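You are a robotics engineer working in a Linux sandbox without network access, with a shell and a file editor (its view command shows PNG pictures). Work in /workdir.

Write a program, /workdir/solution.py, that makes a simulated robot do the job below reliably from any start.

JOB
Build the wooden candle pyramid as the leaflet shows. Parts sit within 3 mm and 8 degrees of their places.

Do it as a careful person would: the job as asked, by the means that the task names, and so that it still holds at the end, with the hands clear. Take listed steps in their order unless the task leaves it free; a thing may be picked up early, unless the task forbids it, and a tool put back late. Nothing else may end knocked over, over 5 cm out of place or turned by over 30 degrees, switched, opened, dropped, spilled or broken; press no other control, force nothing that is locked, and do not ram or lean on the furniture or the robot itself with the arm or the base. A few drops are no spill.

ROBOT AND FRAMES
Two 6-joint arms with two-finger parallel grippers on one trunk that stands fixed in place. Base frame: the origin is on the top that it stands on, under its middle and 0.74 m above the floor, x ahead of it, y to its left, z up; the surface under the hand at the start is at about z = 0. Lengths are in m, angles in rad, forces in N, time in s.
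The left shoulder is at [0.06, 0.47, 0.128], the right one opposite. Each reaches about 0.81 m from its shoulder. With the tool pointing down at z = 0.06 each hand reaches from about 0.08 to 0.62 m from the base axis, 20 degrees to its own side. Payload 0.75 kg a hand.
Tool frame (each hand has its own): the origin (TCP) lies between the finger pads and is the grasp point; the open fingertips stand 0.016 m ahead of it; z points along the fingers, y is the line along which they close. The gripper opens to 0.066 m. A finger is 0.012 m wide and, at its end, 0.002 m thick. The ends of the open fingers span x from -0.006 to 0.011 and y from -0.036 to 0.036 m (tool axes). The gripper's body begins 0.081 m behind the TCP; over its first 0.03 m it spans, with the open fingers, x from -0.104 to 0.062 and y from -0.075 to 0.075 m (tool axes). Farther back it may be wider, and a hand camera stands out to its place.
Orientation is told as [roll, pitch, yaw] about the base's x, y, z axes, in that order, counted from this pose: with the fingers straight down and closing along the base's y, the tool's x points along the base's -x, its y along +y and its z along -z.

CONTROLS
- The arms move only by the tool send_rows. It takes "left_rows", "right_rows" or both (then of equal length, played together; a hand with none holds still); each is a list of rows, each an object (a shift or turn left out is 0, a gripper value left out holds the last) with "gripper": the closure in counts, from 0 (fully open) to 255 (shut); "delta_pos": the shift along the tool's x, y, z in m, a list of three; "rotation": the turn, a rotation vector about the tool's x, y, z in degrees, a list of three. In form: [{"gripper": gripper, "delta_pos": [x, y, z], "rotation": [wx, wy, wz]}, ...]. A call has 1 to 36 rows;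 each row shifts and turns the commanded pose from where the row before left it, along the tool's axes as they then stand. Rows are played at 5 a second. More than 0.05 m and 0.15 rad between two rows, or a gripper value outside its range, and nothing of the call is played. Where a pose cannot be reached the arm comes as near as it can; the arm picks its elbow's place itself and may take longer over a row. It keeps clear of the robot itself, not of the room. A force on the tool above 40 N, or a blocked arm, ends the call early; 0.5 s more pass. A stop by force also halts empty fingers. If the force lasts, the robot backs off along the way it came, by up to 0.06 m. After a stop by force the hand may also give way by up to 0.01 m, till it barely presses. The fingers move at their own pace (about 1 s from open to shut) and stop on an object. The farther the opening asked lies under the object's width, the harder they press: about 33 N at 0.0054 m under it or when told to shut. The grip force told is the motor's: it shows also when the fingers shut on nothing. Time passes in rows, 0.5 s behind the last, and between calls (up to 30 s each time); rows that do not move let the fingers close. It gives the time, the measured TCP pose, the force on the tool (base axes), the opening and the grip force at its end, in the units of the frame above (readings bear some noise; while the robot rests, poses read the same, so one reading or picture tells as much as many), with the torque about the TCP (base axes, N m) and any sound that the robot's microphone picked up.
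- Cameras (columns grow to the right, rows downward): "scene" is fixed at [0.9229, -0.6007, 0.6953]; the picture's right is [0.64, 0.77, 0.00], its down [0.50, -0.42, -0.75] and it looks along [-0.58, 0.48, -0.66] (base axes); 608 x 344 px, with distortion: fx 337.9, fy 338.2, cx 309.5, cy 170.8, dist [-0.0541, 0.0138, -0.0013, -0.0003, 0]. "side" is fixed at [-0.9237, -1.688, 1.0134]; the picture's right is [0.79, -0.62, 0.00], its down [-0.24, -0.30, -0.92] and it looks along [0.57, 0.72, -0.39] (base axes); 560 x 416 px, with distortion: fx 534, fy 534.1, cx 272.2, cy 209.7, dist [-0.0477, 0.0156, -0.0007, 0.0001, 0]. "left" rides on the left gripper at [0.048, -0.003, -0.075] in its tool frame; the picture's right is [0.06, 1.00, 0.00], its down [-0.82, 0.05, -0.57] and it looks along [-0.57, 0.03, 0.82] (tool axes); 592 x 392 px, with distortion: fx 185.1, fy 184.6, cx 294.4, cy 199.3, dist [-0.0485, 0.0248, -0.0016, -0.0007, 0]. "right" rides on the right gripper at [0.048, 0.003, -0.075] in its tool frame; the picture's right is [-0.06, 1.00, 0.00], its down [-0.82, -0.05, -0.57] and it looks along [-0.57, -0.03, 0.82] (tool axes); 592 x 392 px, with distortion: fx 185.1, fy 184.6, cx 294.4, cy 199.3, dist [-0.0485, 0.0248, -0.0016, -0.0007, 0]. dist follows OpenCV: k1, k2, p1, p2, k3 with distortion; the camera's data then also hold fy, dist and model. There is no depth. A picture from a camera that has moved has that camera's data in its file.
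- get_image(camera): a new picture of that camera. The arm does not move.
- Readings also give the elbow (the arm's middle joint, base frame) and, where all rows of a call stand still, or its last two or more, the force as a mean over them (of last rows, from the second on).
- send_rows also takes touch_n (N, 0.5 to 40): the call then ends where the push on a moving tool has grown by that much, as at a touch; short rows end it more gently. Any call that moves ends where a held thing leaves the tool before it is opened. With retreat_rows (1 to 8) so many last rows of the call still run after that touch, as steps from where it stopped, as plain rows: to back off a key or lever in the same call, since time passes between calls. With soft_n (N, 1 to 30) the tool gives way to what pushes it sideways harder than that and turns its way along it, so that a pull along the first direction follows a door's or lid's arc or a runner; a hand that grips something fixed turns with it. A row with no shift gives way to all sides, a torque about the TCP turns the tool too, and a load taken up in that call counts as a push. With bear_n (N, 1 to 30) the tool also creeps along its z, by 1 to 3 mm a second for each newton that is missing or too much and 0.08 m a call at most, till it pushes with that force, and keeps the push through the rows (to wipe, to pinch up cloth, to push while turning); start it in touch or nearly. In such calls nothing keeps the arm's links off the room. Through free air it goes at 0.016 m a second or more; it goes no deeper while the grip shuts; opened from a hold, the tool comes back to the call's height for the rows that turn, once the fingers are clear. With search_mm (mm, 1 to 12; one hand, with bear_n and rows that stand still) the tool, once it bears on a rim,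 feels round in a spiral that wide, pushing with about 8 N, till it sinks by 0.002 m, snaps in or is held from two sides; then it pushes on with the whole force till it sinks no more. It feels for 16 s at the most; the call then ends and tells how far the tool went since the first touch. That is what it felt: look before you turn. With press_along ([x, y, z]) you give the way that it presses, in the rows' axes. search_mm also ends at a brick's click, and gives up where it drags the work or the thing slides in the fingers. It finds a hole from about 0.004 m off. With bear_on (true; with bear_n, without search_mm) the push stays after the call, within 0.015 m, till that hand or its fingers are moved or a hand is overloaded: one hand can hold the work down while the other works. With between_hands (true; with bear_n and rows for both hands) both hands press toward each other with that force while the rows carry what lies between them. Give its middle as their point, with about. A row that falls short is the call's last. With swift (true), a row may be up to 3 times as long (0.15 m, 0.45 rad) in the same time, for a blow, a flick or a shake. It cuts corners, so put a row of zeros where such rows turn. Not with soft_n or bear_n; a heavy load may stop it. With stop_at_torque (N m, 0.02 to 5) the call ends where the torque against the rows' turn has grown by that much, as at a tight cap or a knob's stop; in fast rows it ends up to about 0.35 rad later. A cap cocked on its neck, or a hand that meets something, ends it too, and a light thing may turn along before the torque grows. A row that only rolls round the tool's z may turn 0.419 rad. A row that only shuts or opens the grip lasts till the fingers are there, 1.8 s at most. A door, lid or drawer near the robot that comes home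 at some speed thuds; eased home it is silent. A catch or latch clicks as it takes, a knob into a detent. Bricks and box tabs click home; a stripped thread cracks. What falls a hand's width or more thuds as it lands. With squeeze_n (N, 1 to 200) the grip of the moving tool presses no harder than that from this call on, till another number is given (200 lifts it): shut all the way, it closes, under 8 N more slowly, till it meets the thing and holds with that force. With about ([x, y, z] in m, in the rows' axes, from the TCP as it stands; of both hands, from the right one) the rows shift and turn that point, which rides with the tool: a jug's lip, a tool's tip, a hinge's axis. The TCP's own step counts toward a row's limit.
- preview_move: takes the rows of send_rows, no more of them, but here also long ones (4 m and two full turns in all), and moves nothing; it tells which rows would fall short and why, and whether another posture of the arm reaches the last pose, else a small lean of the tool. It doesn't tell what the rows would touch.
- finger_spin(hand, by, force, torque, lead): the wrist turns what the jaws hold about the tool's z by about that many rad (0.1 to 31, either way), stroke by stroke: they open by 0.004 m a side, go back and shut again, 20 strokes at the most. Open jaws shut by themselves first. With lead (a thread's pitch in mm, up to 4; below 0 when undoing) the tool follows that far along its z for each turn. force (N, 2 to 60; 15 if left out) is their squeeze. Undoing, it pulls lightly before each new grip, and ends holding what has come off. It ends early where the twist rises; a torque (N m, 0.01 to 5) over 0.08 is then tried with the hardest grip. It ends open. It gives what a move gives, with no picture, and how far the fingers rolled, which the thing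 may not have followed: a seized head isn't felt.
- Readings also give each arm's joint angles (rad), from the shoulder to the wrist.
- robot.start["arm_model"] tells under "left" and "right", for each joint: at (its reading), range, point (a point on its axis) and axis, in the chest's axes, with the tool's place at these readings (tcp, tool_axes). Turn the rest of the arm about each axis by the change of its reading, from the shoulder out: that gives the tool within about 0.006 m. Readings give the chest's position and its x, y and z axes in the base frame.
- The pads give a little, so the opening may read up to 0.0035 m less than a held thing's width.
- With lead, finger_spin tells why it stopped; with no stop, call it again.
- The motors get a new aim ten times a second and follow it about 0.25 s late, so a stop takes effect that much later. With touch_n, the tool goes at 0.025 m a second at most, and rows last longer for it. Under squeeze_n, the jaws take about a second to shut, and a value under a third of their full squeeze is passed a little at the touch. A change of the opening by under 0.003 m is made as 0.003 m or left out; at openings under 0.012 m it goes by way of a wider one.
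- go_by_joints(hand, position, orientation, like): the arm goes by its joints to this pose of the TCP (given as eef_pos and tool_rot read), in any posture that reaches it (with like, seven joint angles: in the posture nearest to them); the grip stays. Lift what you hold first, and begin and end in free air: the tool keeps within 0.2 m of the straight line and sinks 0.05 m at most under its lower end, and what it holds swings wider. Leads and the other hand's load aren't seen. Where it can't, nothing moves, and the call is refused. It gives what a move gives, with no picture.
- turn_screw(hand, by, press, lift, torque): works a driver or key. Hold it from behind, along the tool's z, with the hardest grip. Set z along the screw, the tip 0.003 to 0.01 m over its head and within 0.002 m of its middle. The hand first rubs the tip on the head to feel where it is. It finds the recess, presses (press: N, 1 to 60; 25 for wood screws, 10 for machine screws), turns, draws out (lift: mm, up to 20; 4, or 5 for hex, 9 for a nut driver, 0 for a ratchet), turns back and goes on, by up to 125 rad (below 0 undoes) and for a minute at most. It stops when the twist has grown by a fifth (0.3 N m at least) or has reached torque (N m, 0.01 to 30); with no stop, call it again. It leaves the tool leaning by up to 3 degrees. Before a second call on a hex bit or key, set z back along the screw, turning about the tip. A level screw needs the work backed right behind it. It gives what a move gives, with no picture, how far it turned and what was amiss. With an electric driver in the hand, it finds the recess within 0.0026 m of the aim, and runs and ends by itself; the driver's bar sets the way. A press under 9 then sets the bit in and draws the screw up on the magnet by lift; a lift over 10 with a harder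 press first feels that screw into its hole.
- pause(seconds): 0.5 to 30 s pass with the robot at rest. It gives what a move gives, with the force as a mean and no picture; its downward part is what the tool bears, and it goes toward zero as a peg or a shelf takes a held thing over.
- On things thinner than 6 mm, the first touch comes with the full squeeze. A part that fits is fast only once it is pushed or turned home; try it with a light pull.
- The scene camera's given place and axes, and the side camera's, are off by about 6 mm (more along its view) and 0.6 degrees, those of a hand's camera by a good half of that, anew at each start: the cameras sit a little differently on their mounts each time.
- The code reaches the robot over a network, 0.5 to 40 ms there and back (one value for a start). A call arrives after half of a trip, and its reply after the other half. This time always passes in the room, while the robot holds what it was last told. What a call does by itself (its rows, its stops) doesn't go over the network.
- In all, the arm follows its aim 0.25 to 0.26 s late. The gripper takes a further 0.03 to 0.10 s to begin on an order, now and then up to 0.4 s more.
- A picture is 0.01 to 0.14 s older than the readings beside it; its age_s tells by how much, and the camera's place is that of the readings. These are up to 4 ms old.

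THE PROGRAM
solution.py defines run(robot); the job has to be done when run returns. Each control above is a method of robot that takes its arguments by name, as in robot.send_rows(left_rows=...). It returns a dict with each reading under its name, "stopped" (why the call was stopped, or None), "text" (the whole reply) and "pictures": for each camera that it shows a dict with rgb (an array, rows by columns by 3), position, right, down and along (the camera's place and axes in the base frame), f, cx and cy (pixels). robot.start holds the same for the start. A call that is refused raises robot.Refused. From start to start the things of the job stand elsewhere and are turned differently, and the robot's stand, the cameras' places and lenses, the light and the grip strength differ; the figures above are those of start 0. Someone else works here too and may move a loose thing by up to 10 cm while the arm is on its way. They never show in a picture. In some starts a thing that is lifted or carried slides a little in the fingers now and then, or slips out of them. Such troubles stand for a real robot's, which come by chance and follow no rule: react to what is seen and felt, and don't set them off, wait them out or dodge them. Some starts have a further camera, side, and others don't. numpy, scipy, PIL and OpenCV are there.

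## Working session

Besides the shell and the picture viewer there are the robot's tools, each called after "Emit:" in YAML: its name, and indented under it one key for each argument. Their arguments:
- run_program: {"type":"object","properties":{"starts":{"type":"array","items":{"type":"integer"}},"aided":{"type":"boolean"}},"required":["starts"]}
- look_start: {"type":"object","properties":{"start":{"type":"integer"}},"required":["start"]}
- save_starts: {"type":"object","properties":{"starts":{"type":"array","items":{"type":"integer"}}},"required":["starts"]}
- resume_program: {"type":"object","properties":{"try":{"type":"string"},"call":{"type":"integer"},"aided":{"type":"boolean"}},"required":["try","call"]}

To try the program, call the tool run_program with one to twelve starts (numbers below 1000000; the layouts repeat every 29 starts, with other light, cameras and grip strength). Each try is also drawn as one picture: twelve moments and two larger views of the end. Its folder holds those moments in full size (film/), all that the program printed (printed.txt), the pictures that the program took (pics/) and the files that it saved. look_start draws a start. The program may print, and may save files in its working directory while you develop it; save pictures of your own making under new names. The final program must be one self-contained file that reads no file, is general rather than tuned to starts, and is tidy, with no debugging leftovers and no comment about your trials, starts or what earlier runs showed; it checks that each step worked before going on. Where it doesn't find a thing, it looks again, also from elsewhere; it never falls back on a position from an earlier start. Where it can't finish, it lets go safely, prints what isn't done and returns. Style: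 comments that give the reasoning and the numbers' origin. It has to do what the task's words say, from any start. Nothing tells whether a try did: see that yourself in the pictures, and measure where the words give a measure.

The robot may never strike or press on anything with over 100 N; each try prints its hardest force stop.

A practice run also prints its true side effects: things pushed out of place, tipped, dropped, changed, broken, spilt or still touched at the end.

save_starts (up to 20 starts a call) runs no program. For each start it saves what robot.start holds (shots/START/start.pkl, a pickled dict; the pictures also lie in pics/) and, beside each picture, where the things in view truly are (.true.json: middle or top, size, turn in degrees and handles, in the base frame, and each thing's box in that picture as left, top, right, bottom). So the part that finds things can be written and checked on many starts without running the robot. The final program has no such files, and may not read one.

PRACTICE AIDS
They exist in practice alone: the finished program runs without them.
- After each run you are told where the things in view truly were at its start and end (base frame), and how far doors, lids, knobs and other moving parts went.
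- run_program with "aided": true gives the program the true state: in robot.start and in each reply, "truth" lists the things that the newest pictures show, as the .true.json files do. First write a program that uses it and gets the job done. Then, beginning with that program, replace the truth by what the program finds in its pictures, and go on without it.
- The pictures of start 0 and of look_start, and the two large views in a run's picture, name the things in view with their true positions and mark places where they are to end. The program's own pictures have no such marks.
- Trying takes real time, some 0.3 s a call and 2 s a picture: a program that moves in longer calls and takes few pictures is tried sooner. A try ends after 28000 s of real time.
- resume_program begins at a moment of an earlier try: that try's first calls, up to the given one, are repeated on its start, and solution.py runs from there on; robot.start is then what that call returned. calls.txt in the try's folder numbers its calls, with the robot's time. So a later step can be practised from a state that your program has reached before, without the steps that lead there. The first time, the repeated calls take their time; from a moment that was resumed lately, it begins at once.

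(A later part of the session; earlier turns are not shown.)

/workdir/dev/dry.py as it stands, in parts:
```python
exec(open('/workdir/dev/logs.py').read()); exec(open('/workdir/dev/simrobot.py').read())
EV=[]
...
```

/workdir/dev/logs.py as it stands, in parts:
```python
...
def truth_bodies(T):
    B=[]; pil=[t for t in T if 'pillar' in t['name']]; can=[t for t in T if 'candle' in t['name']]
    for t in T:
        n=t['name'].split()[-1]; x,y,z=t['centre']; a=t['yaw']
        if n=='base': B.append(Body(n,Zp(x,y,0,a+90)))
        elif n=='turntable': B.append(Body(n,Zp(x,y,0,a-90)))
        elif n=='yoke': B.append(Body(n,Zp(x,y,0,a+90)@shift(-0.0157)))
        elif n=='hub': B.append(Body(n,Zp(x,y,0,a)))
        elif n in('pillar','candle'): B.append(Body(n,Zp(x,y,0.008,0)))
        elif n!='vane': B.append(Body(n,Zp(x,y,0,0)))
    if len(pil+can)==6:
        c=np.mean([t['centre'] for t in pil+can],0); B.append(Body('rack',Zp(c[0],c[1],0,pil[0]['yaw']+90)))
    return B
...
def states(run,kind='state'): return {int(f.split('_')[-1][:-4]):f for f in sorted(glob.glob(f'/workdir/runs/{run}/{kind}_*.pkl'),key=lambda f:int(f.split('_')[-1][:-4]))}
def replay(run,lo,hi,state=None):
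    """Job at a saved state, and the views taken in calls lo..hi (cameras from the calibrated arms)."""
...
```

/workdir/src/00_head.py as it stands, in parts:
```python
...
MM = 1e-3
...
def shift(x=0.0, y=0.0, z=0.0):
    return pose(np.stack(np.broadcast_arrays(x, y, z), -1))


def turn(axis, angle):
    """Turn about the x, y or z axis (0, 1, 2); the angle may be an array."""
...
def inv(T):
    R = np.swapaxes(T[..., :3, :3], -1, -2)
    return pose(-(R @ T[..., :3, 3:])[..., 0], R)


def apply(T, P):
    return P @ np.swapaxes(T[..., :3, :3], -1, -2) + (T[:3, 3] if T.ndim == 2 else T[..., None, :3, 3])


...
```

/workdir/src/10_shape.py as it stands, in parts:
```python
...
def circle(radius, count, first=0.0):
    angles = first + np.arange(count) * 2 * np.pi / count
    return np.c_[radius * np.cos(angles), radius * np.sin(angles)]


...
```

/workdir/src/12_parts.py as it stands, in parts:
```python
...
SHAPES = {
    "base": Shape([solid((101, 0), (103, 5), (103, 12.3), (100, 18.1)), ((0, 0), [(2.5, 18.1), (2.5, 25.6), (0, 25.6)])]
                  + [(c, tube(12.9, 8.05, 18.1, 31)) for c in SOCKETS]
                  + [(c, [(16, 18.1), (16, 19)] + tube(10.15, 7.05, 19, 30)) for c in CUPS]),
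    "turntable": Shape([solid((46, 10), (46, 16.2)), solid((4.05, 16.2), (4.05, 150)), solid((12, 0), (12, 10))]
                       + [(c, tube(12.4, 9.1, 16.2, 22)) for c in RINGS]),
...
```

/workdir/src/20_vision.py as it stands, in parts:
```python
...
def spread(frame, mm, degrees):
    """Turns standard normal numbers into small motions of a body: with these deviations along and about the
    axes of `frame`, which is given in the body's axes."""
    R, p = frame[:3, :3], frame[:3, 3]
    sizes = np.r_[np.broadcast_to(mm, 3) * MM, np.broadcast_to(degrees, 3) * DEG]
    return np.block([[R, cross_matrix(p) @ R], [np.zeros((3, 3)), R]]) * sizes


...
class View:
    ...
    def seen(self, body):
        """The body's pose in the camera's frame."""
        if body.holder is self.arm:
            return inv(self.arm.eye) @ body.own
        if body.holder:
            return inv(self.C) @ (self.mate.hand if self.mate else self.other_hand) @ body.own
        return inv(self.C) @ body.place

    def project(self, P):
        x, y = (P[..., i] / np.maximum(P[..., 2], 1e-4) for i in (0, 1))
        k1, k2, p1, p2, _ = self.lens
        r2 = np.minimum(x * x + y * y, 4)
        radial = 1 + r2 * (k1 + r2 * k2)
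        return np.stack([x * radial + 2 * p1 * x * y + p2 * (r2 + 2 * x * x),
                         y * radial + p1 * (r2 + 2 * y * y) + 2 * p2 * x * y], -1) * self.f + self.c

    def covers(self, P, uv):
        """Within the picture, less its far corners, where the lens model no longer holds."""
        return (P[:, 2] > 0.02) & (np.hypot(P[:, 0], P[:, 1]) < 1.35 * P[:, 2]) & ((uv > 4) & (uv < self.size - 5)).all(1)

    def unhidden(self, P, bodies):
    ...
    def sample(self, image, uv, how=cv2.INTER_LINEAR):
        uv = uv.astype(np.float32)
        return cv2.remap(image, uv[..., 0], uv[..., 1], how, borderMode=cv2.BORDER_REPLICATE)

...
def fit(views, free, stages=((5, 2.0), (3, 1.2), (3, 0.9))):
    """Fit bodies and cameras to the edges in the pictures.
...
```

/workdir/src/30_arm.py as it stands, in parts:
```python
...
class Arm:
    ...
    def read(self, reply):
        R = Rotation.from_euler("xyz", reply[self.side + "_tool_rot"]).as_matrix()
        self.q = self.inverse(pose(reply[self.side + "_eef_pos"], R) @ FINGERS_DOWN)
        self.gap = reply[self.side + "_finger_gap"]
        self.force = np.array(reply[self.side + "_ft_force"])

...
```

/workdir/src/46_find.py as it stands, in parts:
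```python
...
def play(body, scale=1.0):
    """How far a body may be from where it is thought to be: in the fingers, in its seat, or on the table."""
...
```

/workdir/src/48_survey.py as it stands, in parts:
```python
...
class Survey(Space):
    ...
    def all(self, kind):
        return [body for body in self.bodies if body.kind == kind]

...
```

View /workdir/v/a.png

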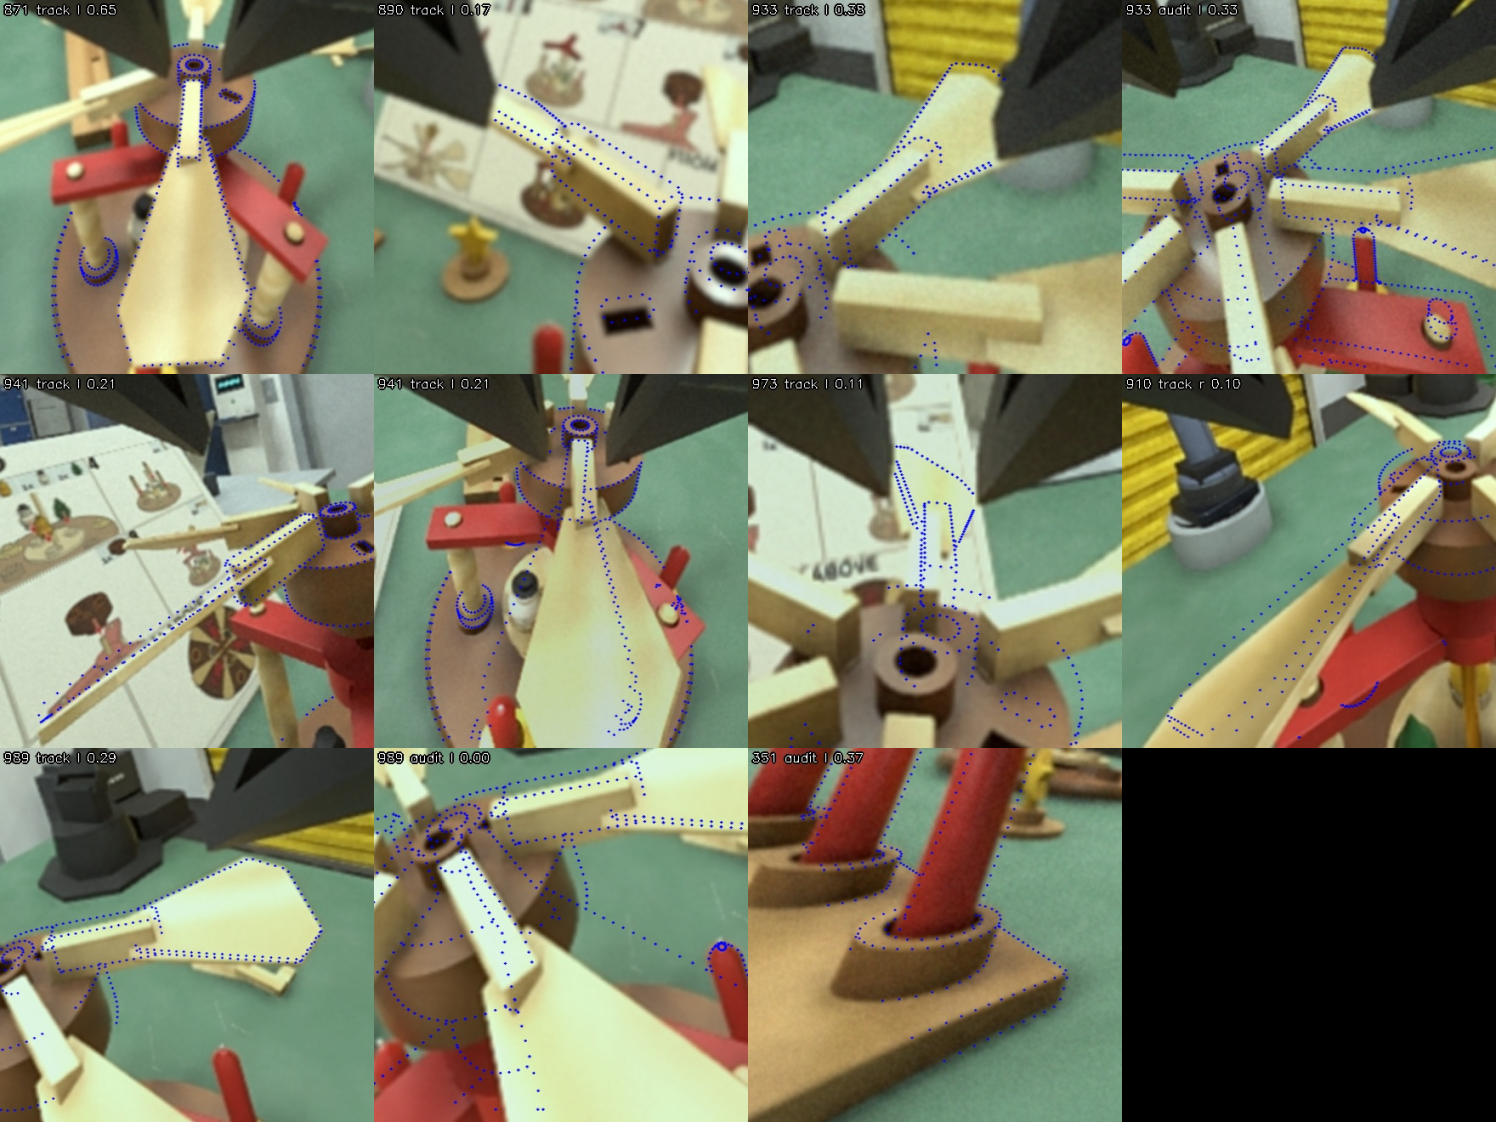

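```bash
cd /workdir && for s in 58 59 60 61 62 63 64 66 67 69; do echo $s $(./show 029_start$s 'SEATED pillar' | sed 's/.*\[//; s/\]//' | awk '{printf "z%s(%s,%s) ", $3,$4,$5}'); done; grep -A1 -E "sight|down |wiggled|grip pillar|track|SEATED|TROUBLE" runs/029_start67/notes.txt | tr -d '\n' | sed 's/ *offset/ offset/g; s/\([0-9]\{3\} \+[0-9]\+ [a-zA-Z]\)/\n\1/g' | awk '$1>=228 && $1<=268' | cut -c1-4,9-190;  ./pic 0.85 029_67:268 029_67:314 029_63:343 029_62:521
```

```text
58 z1.9(-3.8,-2.9) z2.5(1.5,-4.9) z0.3(2.4,2.0)
59 z1.0(-5.3,1.8) z2.1(1.0,-11.8) z1.0(5.6,1.6)
60 z0.8(-0.8,2.5) z2.6(-2.1,-11.9) z-1.7(-9.8,-4.1)
61 z1.3(1.8,0.1) z2.1(-3.6,-11.8) z0.5(6.8,7.7)
62 z1.4(3.6,2.2) z-0.9(7.3,8.5) z1.6(-10.5,-1.3)
63 z0.1(18.1,-2.3) z2.5(-22.0,5.1) z1.9(0.2,2.0) z0.0(2.4,0.2)
64 z2.4(-1.0,-8.6) z2.1(-1.1,-13.5) z1.6(1.8,-10.8)
66 z1.9(2.4,-4.7) z-1.1(6.0,0.8) z-0.2(-5.8,-1.9)
67 z0.9(-22.0,-15.8) z2.4(20.5,-6.1) z2.3(-5.4,-2.0) z2.3(5.2,8.6) z0.7(-12.2,-18.5) z0.9(11.2,-15.6)
69 z0.4(-10.9,0.6) z2.1(5.3,5.7) z1.1(3.0,-11.1)
230  sight tur 0.77/482 bas 0.65/538 bel 0.60/80 grip [-0.3 0.0 -0.1 2.4 -4.9 -0.0] parent [-0.2 -0.0 -0.2 -1.0 -12.6 -0.8] offset [-0.3 -0.0 -0.4 -2.5 5.9 -2.1]
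230  SEATED bell [-0.3 -0.0 -0.4 -2.5 5.9 -2.1]
230  CHECKPOINT 4--
234  track pillar 1 0.434 59.8 [0.1 0.3 -1.0 -1.0 0.7 0.2]
234  audit rac 0.70/260 pil 0.44/62 pil 0.45/66 pil 0.45/90 can 0.80/18 can 0.68/22 can 0.70/28
238  track pillar 2 0.419 153 [-0.1 -0.3 -0.3 5.2 -1.9 -1.5]
241  at grasp [0.2 -0.1 0.4 3.1 -0.5 -3.9]--
245  grip pillar 0.482 119 [0.4 -0.0 -1.2 5.2 -12.8 -1.9]
246  audit bas 0.44/56--
249  grip pillar 0.503 123 [0.9 0.1 -1.4 -3.6 -8.0 1.4]
253  sight bas 0.60/378 pil 0.47/218 grip [-0.1 -0.0 0.2 -1.2 -0.9 0.1] parent [-0.2 -0.2 -0.5 0.0 -3.3 -0.3] offset [-1.3 0.3 24.6 -4.2 1.9 -0.6]
257  sight bas 0.61/385 pil 0.41/215 grip [0.2 -0.1 -0.3 0.8 0.2 -0.0] parent [-0.1 -0.0 -0.1 -0.7 -0.0 1.9] offset [-0.3 -0.0 16.0 0.8 2.8 2.1]
258  down 10.3 [-0.2 0.1 10.7 -0.9 1.5 0.9] [0.2 1.7 -0.8]
259  down 5.7 [0.2 -0.5 7.3 -2.1 -2.8 1.8] [0.700 -0.700 0.600]
260  down 2.28 [-0.6 -0.2 2.1 -0.8 1.4 1.3] [0.1 0.0 1.8]
261  down -1.5 [0.5 -0.7 0.3 -2.7 -3.6 2.2] [0.5 0.6 3.0]
263  sight bas 0.61/390 pil 0.43/190 grip [2.0 -2.3 0.2 -18.7 -16.4 0.2] parent [-0.2 0.0 -0.1 0.1 0.7 0.3] offset [2.5 -2.9 0.5 -20.7 -19.9 2.1]
268  sight bas 0.60/387 pil 0.49/174 grip [-0.1 -0.1 0.1 -2.6 3.3 -0.0] parent [-0.0 -0.1 0.1 1.1 0.0 -0.5] offset [2.5 -3.1 0.9 -22.0 -15.8 2.0]
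268  SEATED pillar [2.5 -3.1 0.9 -22.0 -15.8 2.0]
268  TROUBLE the pillar sits badly
268  pick pillar left 20 [0.0 -0.0 99.8] 15.8Traceback (most recent call last):
  File "/workdir/./pic", line 7, in <module>
    fs=sorted(glob.glob(f'{d}/fits/{int(call):03d}_*.jpg'),key=lambda f:int(f.split('_')[-1][:-4])); im=cv2.imread(fs[int(k[0]) if k else -1])
                                                                                                                   ~~^^^^^^^^^^^^^^^^^^^^^^^^
IndexError: list index out of range
```

```bash
cd /workdir && ./pic 0.85 029_67:257 029_67:263 029_67:268 029_67:314 029_63:343 029_64:320 || ./pic 0.85 029_67:257 029_67:263 029_67:268 029_67:314 029_63:343;  grep -A1 -E "sight|down |wiggled|grip pillar|track|SEATED|TROUBLE" runs/029_start62/notes.txt | tr -d '\n' | sed 's/ *offset/ offset/g; s/\([0-9]\{3\} \+[0-9]\+ [a-zA-Z]\)/\n\1/g' | awk '$1>=455 && $1<=500' | cut -c1-4,9-190 | sed 's/parent \[[^]]*\]//'
```

```text
455  track pillar 2 0.368 176 [-0.4 0.1 -0.5 0.4 1.1 4.4]
459  at grasp [0.5 0.2 0.6 1.3 0.4 0.4]--
463  grip pillar 0.391 102 [-0.2 0.1 -0.0 -0.3 4.3 0.2]
464  audit bas 0.46/55--
467  grip pillar 0.294 101 [-0.1 0.1 0.3 -1.0 0.3 0.2]
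471  sight bas 0.56/440 pil 0.37/199 grip [0.6 0.3 0.2 4.7 -4.3 0.0]  offset [0.8 0.2 24.0 7.2 -6.5 -4.2]
475  sight bas 0.55/451 pil 0.41/197 grip [2.7 -1.7 0.3 -16.5 -24.6 0.3]  offset [2.5 -1.4 15.8 -14.6 -24.7 -4.1]
476  down 10.3 [1.1 -0.2 14.1 -4.5 -3.3 -2.7] [-1.1 2.0 0.5]
477  wiggled [0.1 0.4 14.0 -6.0 -1.9 -1.1] [-1.1 1.5 -2.4]
478  down 10.3 [0.4 -0.8 13.8 -7.4 -1.9 -1.2] [0.6 -1.1 4.5]
479  wiggled [0.8 -0.4 13.8 -6.7 -2.6 -1.1] [0.9 -1.3 -1.6]
481  sight bas 0.55/458 pil 0.38/188 grip [-0.7 1.7 0.2 17.5 6.7 -0.2]  offset [-0.1 1.3 14.0 10.4 5.8 -1.5]
488  sight bas 0.54/464 pil 0.39/190 grip [0.0 -0.4 0.2 -4.8 -0.4 0.1]  offset [0.2 -0.7 15.1 -3.7 -0.2 0.0]
489  down 10.3 [1.3 -2.3 14.4 -9.1 -4.6 1.6] [2.1 -3.5 8.1]
490  wiggled [-0.9 -0.9 14.5 -5.0 -3.1 4.0] [-0.5 0.5 -1.9]
491  down 10.3 [-0.4 -1.4 14.4 -7.1 -1.0 3.5] [0.1 -0.2 4.7]
492  wiggled [0.5 -1.8 14.4 -6.4 -4.5 4.0] [1.9 -1.9 -0.7]
494  sight bas 0.56/468 pil 0.38/200 grip [-2.2 2.5 0.3 23.2 20.1 -0.5]  offset [-1.9 0.7 14.6 17.1 16.4 1.2]
500  sight bas 0.55/463 pil 0.42/191 grip [0.2 0.1 0.0 1.7 -2.4 0.0]  offset [0.5 0.1 15.7 1.5 -2.8 -7.6]Traceback (most recent call last):
  File "/workdir/./pic", line 7, in <module>
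    fs=sorted(glob.glob(f'{d}/fits/{int(call):03d}_*.jpg'),key=lambda f:int(f.split('_')[-1][:-4])); im=cv2.imread(fs[int(k[0]) if k else -1])
                                                                                                                   ~~^^^^^^^^^^^^^^^^^^^^^^^^
IndexError: list index out of range
```

```bash
cd /workdir && ./pic 0.85 029_67:257 029_67:263 029_67:268 029_62:471 029_62:475 029_62:481 && echo ok
```

```text
ok
```

View /workdir/v/a.png

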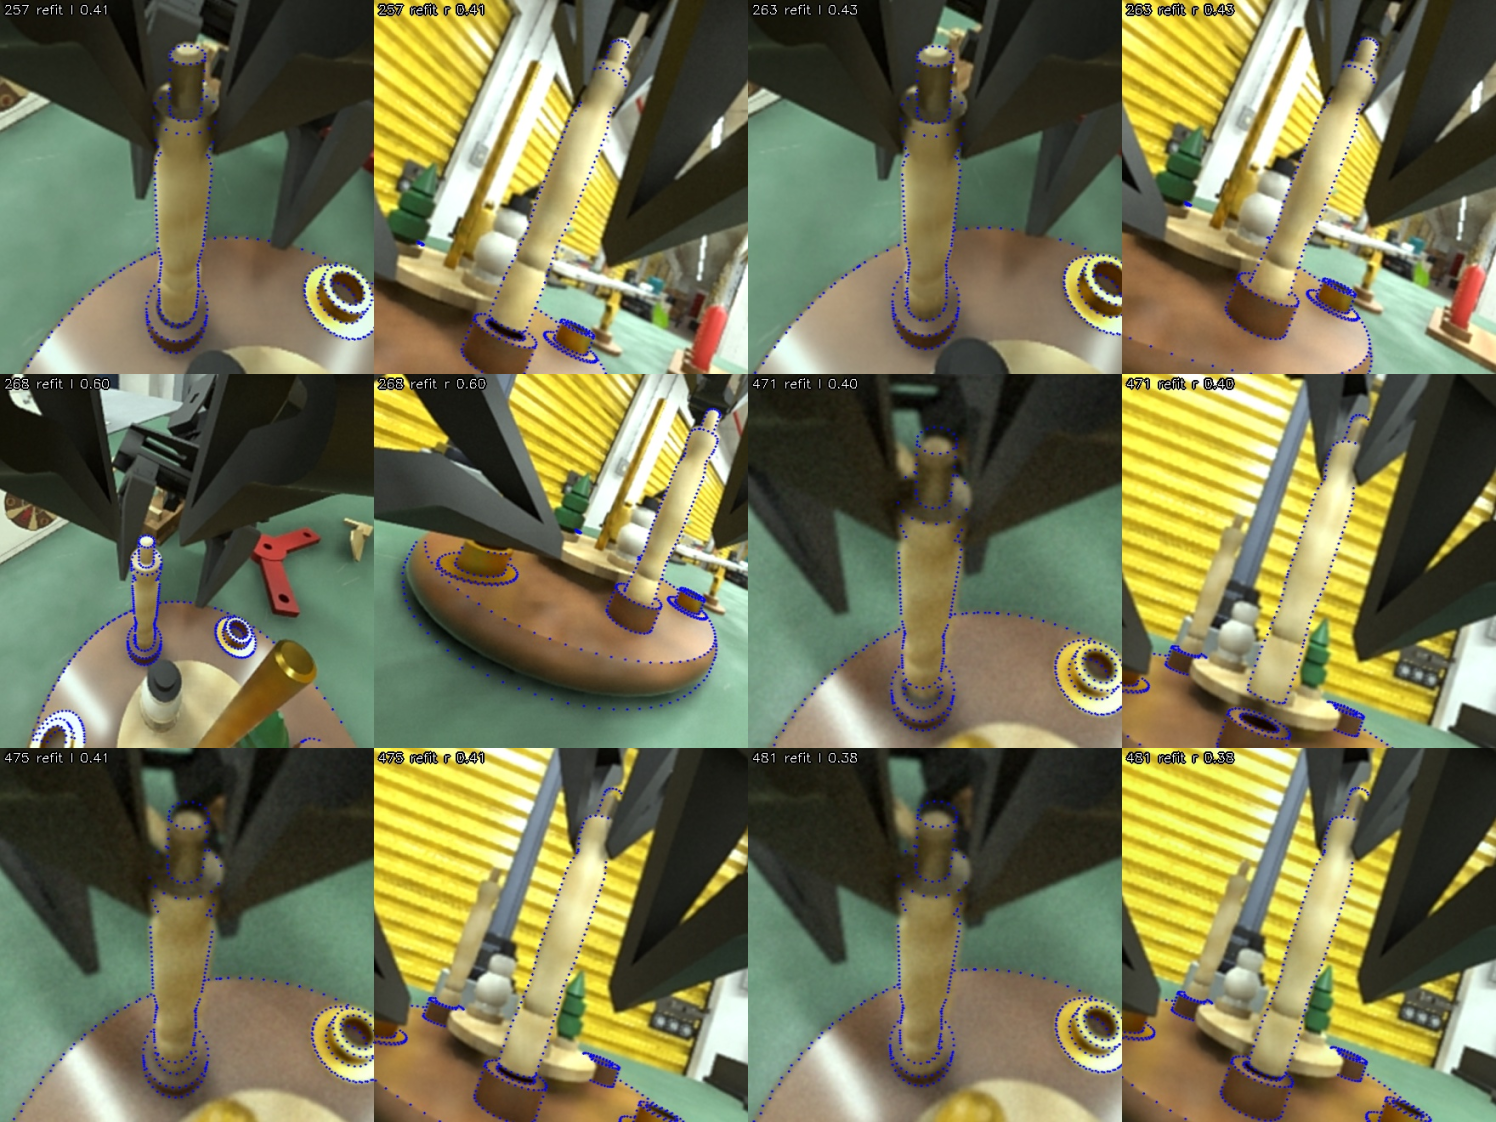

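```bash
cd /workdir && cat > /tmp/p1.py <<'EOF'
exec(open('/workdir/dev/logs.py').read())
def note(*a): pass
# unwrap seated pillars: plane through the axis, square to the camera
out=[]
for run,call,lo,hi in (('029_start58',None,0,0),('029_start67',None,0,0),('029_start64',None,0,0),('029_start61',None,0,0)):
    sts=states(run); keys=sorted(sts); c0,c1=keys[7],keys[10]
    S,V=replay(run,c0,c1,c0); best=[]
    for v in V:
        for p in S.all('pillar'):
            P=apply(v.seen(p),np.array([[0,0,.014],[0,0,.06],[0,0,.122]])); uv=v.project(P)
            eye=apply(inv(p.place),v.C[:3,3]); el=np.degrees(np.arctan2(eye[2]-.06,np.hypot(*eye[:2])))
            if v.covers(P,uv).all() and (uv[:,1]<230).all() and abs(el)<30 and v.unhidden(P*0.9,[b for b in S.bodies if b is not p and b.parent is S.base or b.kind=='turntable']).all(): best.append((np.linalg.norm(P[1]),v.n,v,p,el))
    best.sort(key=lambda b:b[0])
    for d,n,v,p,el in best[:2]:
        v.spread=spread(shift(z=.12),1.5,.5)
        fit([v],{S.base:play(S.base,.01),p:play(p,.5)})
        eye=apply(inv(p.place),v.C[:3,3]); a=np.arctan2(eye[1],eye[0])
        zz,rr=np.meshgrid(np.arange(130,5,-1/7),np.arange(-13,13,1/7),indexing='ij')
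        P=apply(v.seen(p)@turn(2,a),np.c_[0*rr.ravel(),rr.ravel(),zz.ravel()]*MM); uv=v.project(P).reshape(*rr.shape,2)
        im=np.clip(v.sample(v.image,uv,cv2.INTER_CUBIC),0,255).astype(np.uint8)[:,:,::-1].copy()
        prof=SHAPES['pillar'].cones*1e3
        for c in prof:
            for s in (-1,1):
                for t in np.linspace(0,1,max(2,int(abs(c[5]-c[3])/2))):
                    r,z=c[2]+t*(c[4]-c[2]),c[3]+t*(c[5]-c[3]); cv2.circle(im,(int((13+s*r)*7),int((130-z)*7)),1,(255,0,0),-1)
        for z in range(10,130,10): cv2.putText(im,str(z),(0,int((130-z)*7)+4),0,.35,(0,0,255))
        cv2.putText(im,'%d %.0f'%(d*1e3,el),(60,12),0,.4,(0,0,255)); out.append(im)
cv2.imwrite('/workdir/v/a.png',np.hstack(out))
EOF
python3 /tmp/p1.py && echo ok
```

```text
ok
```

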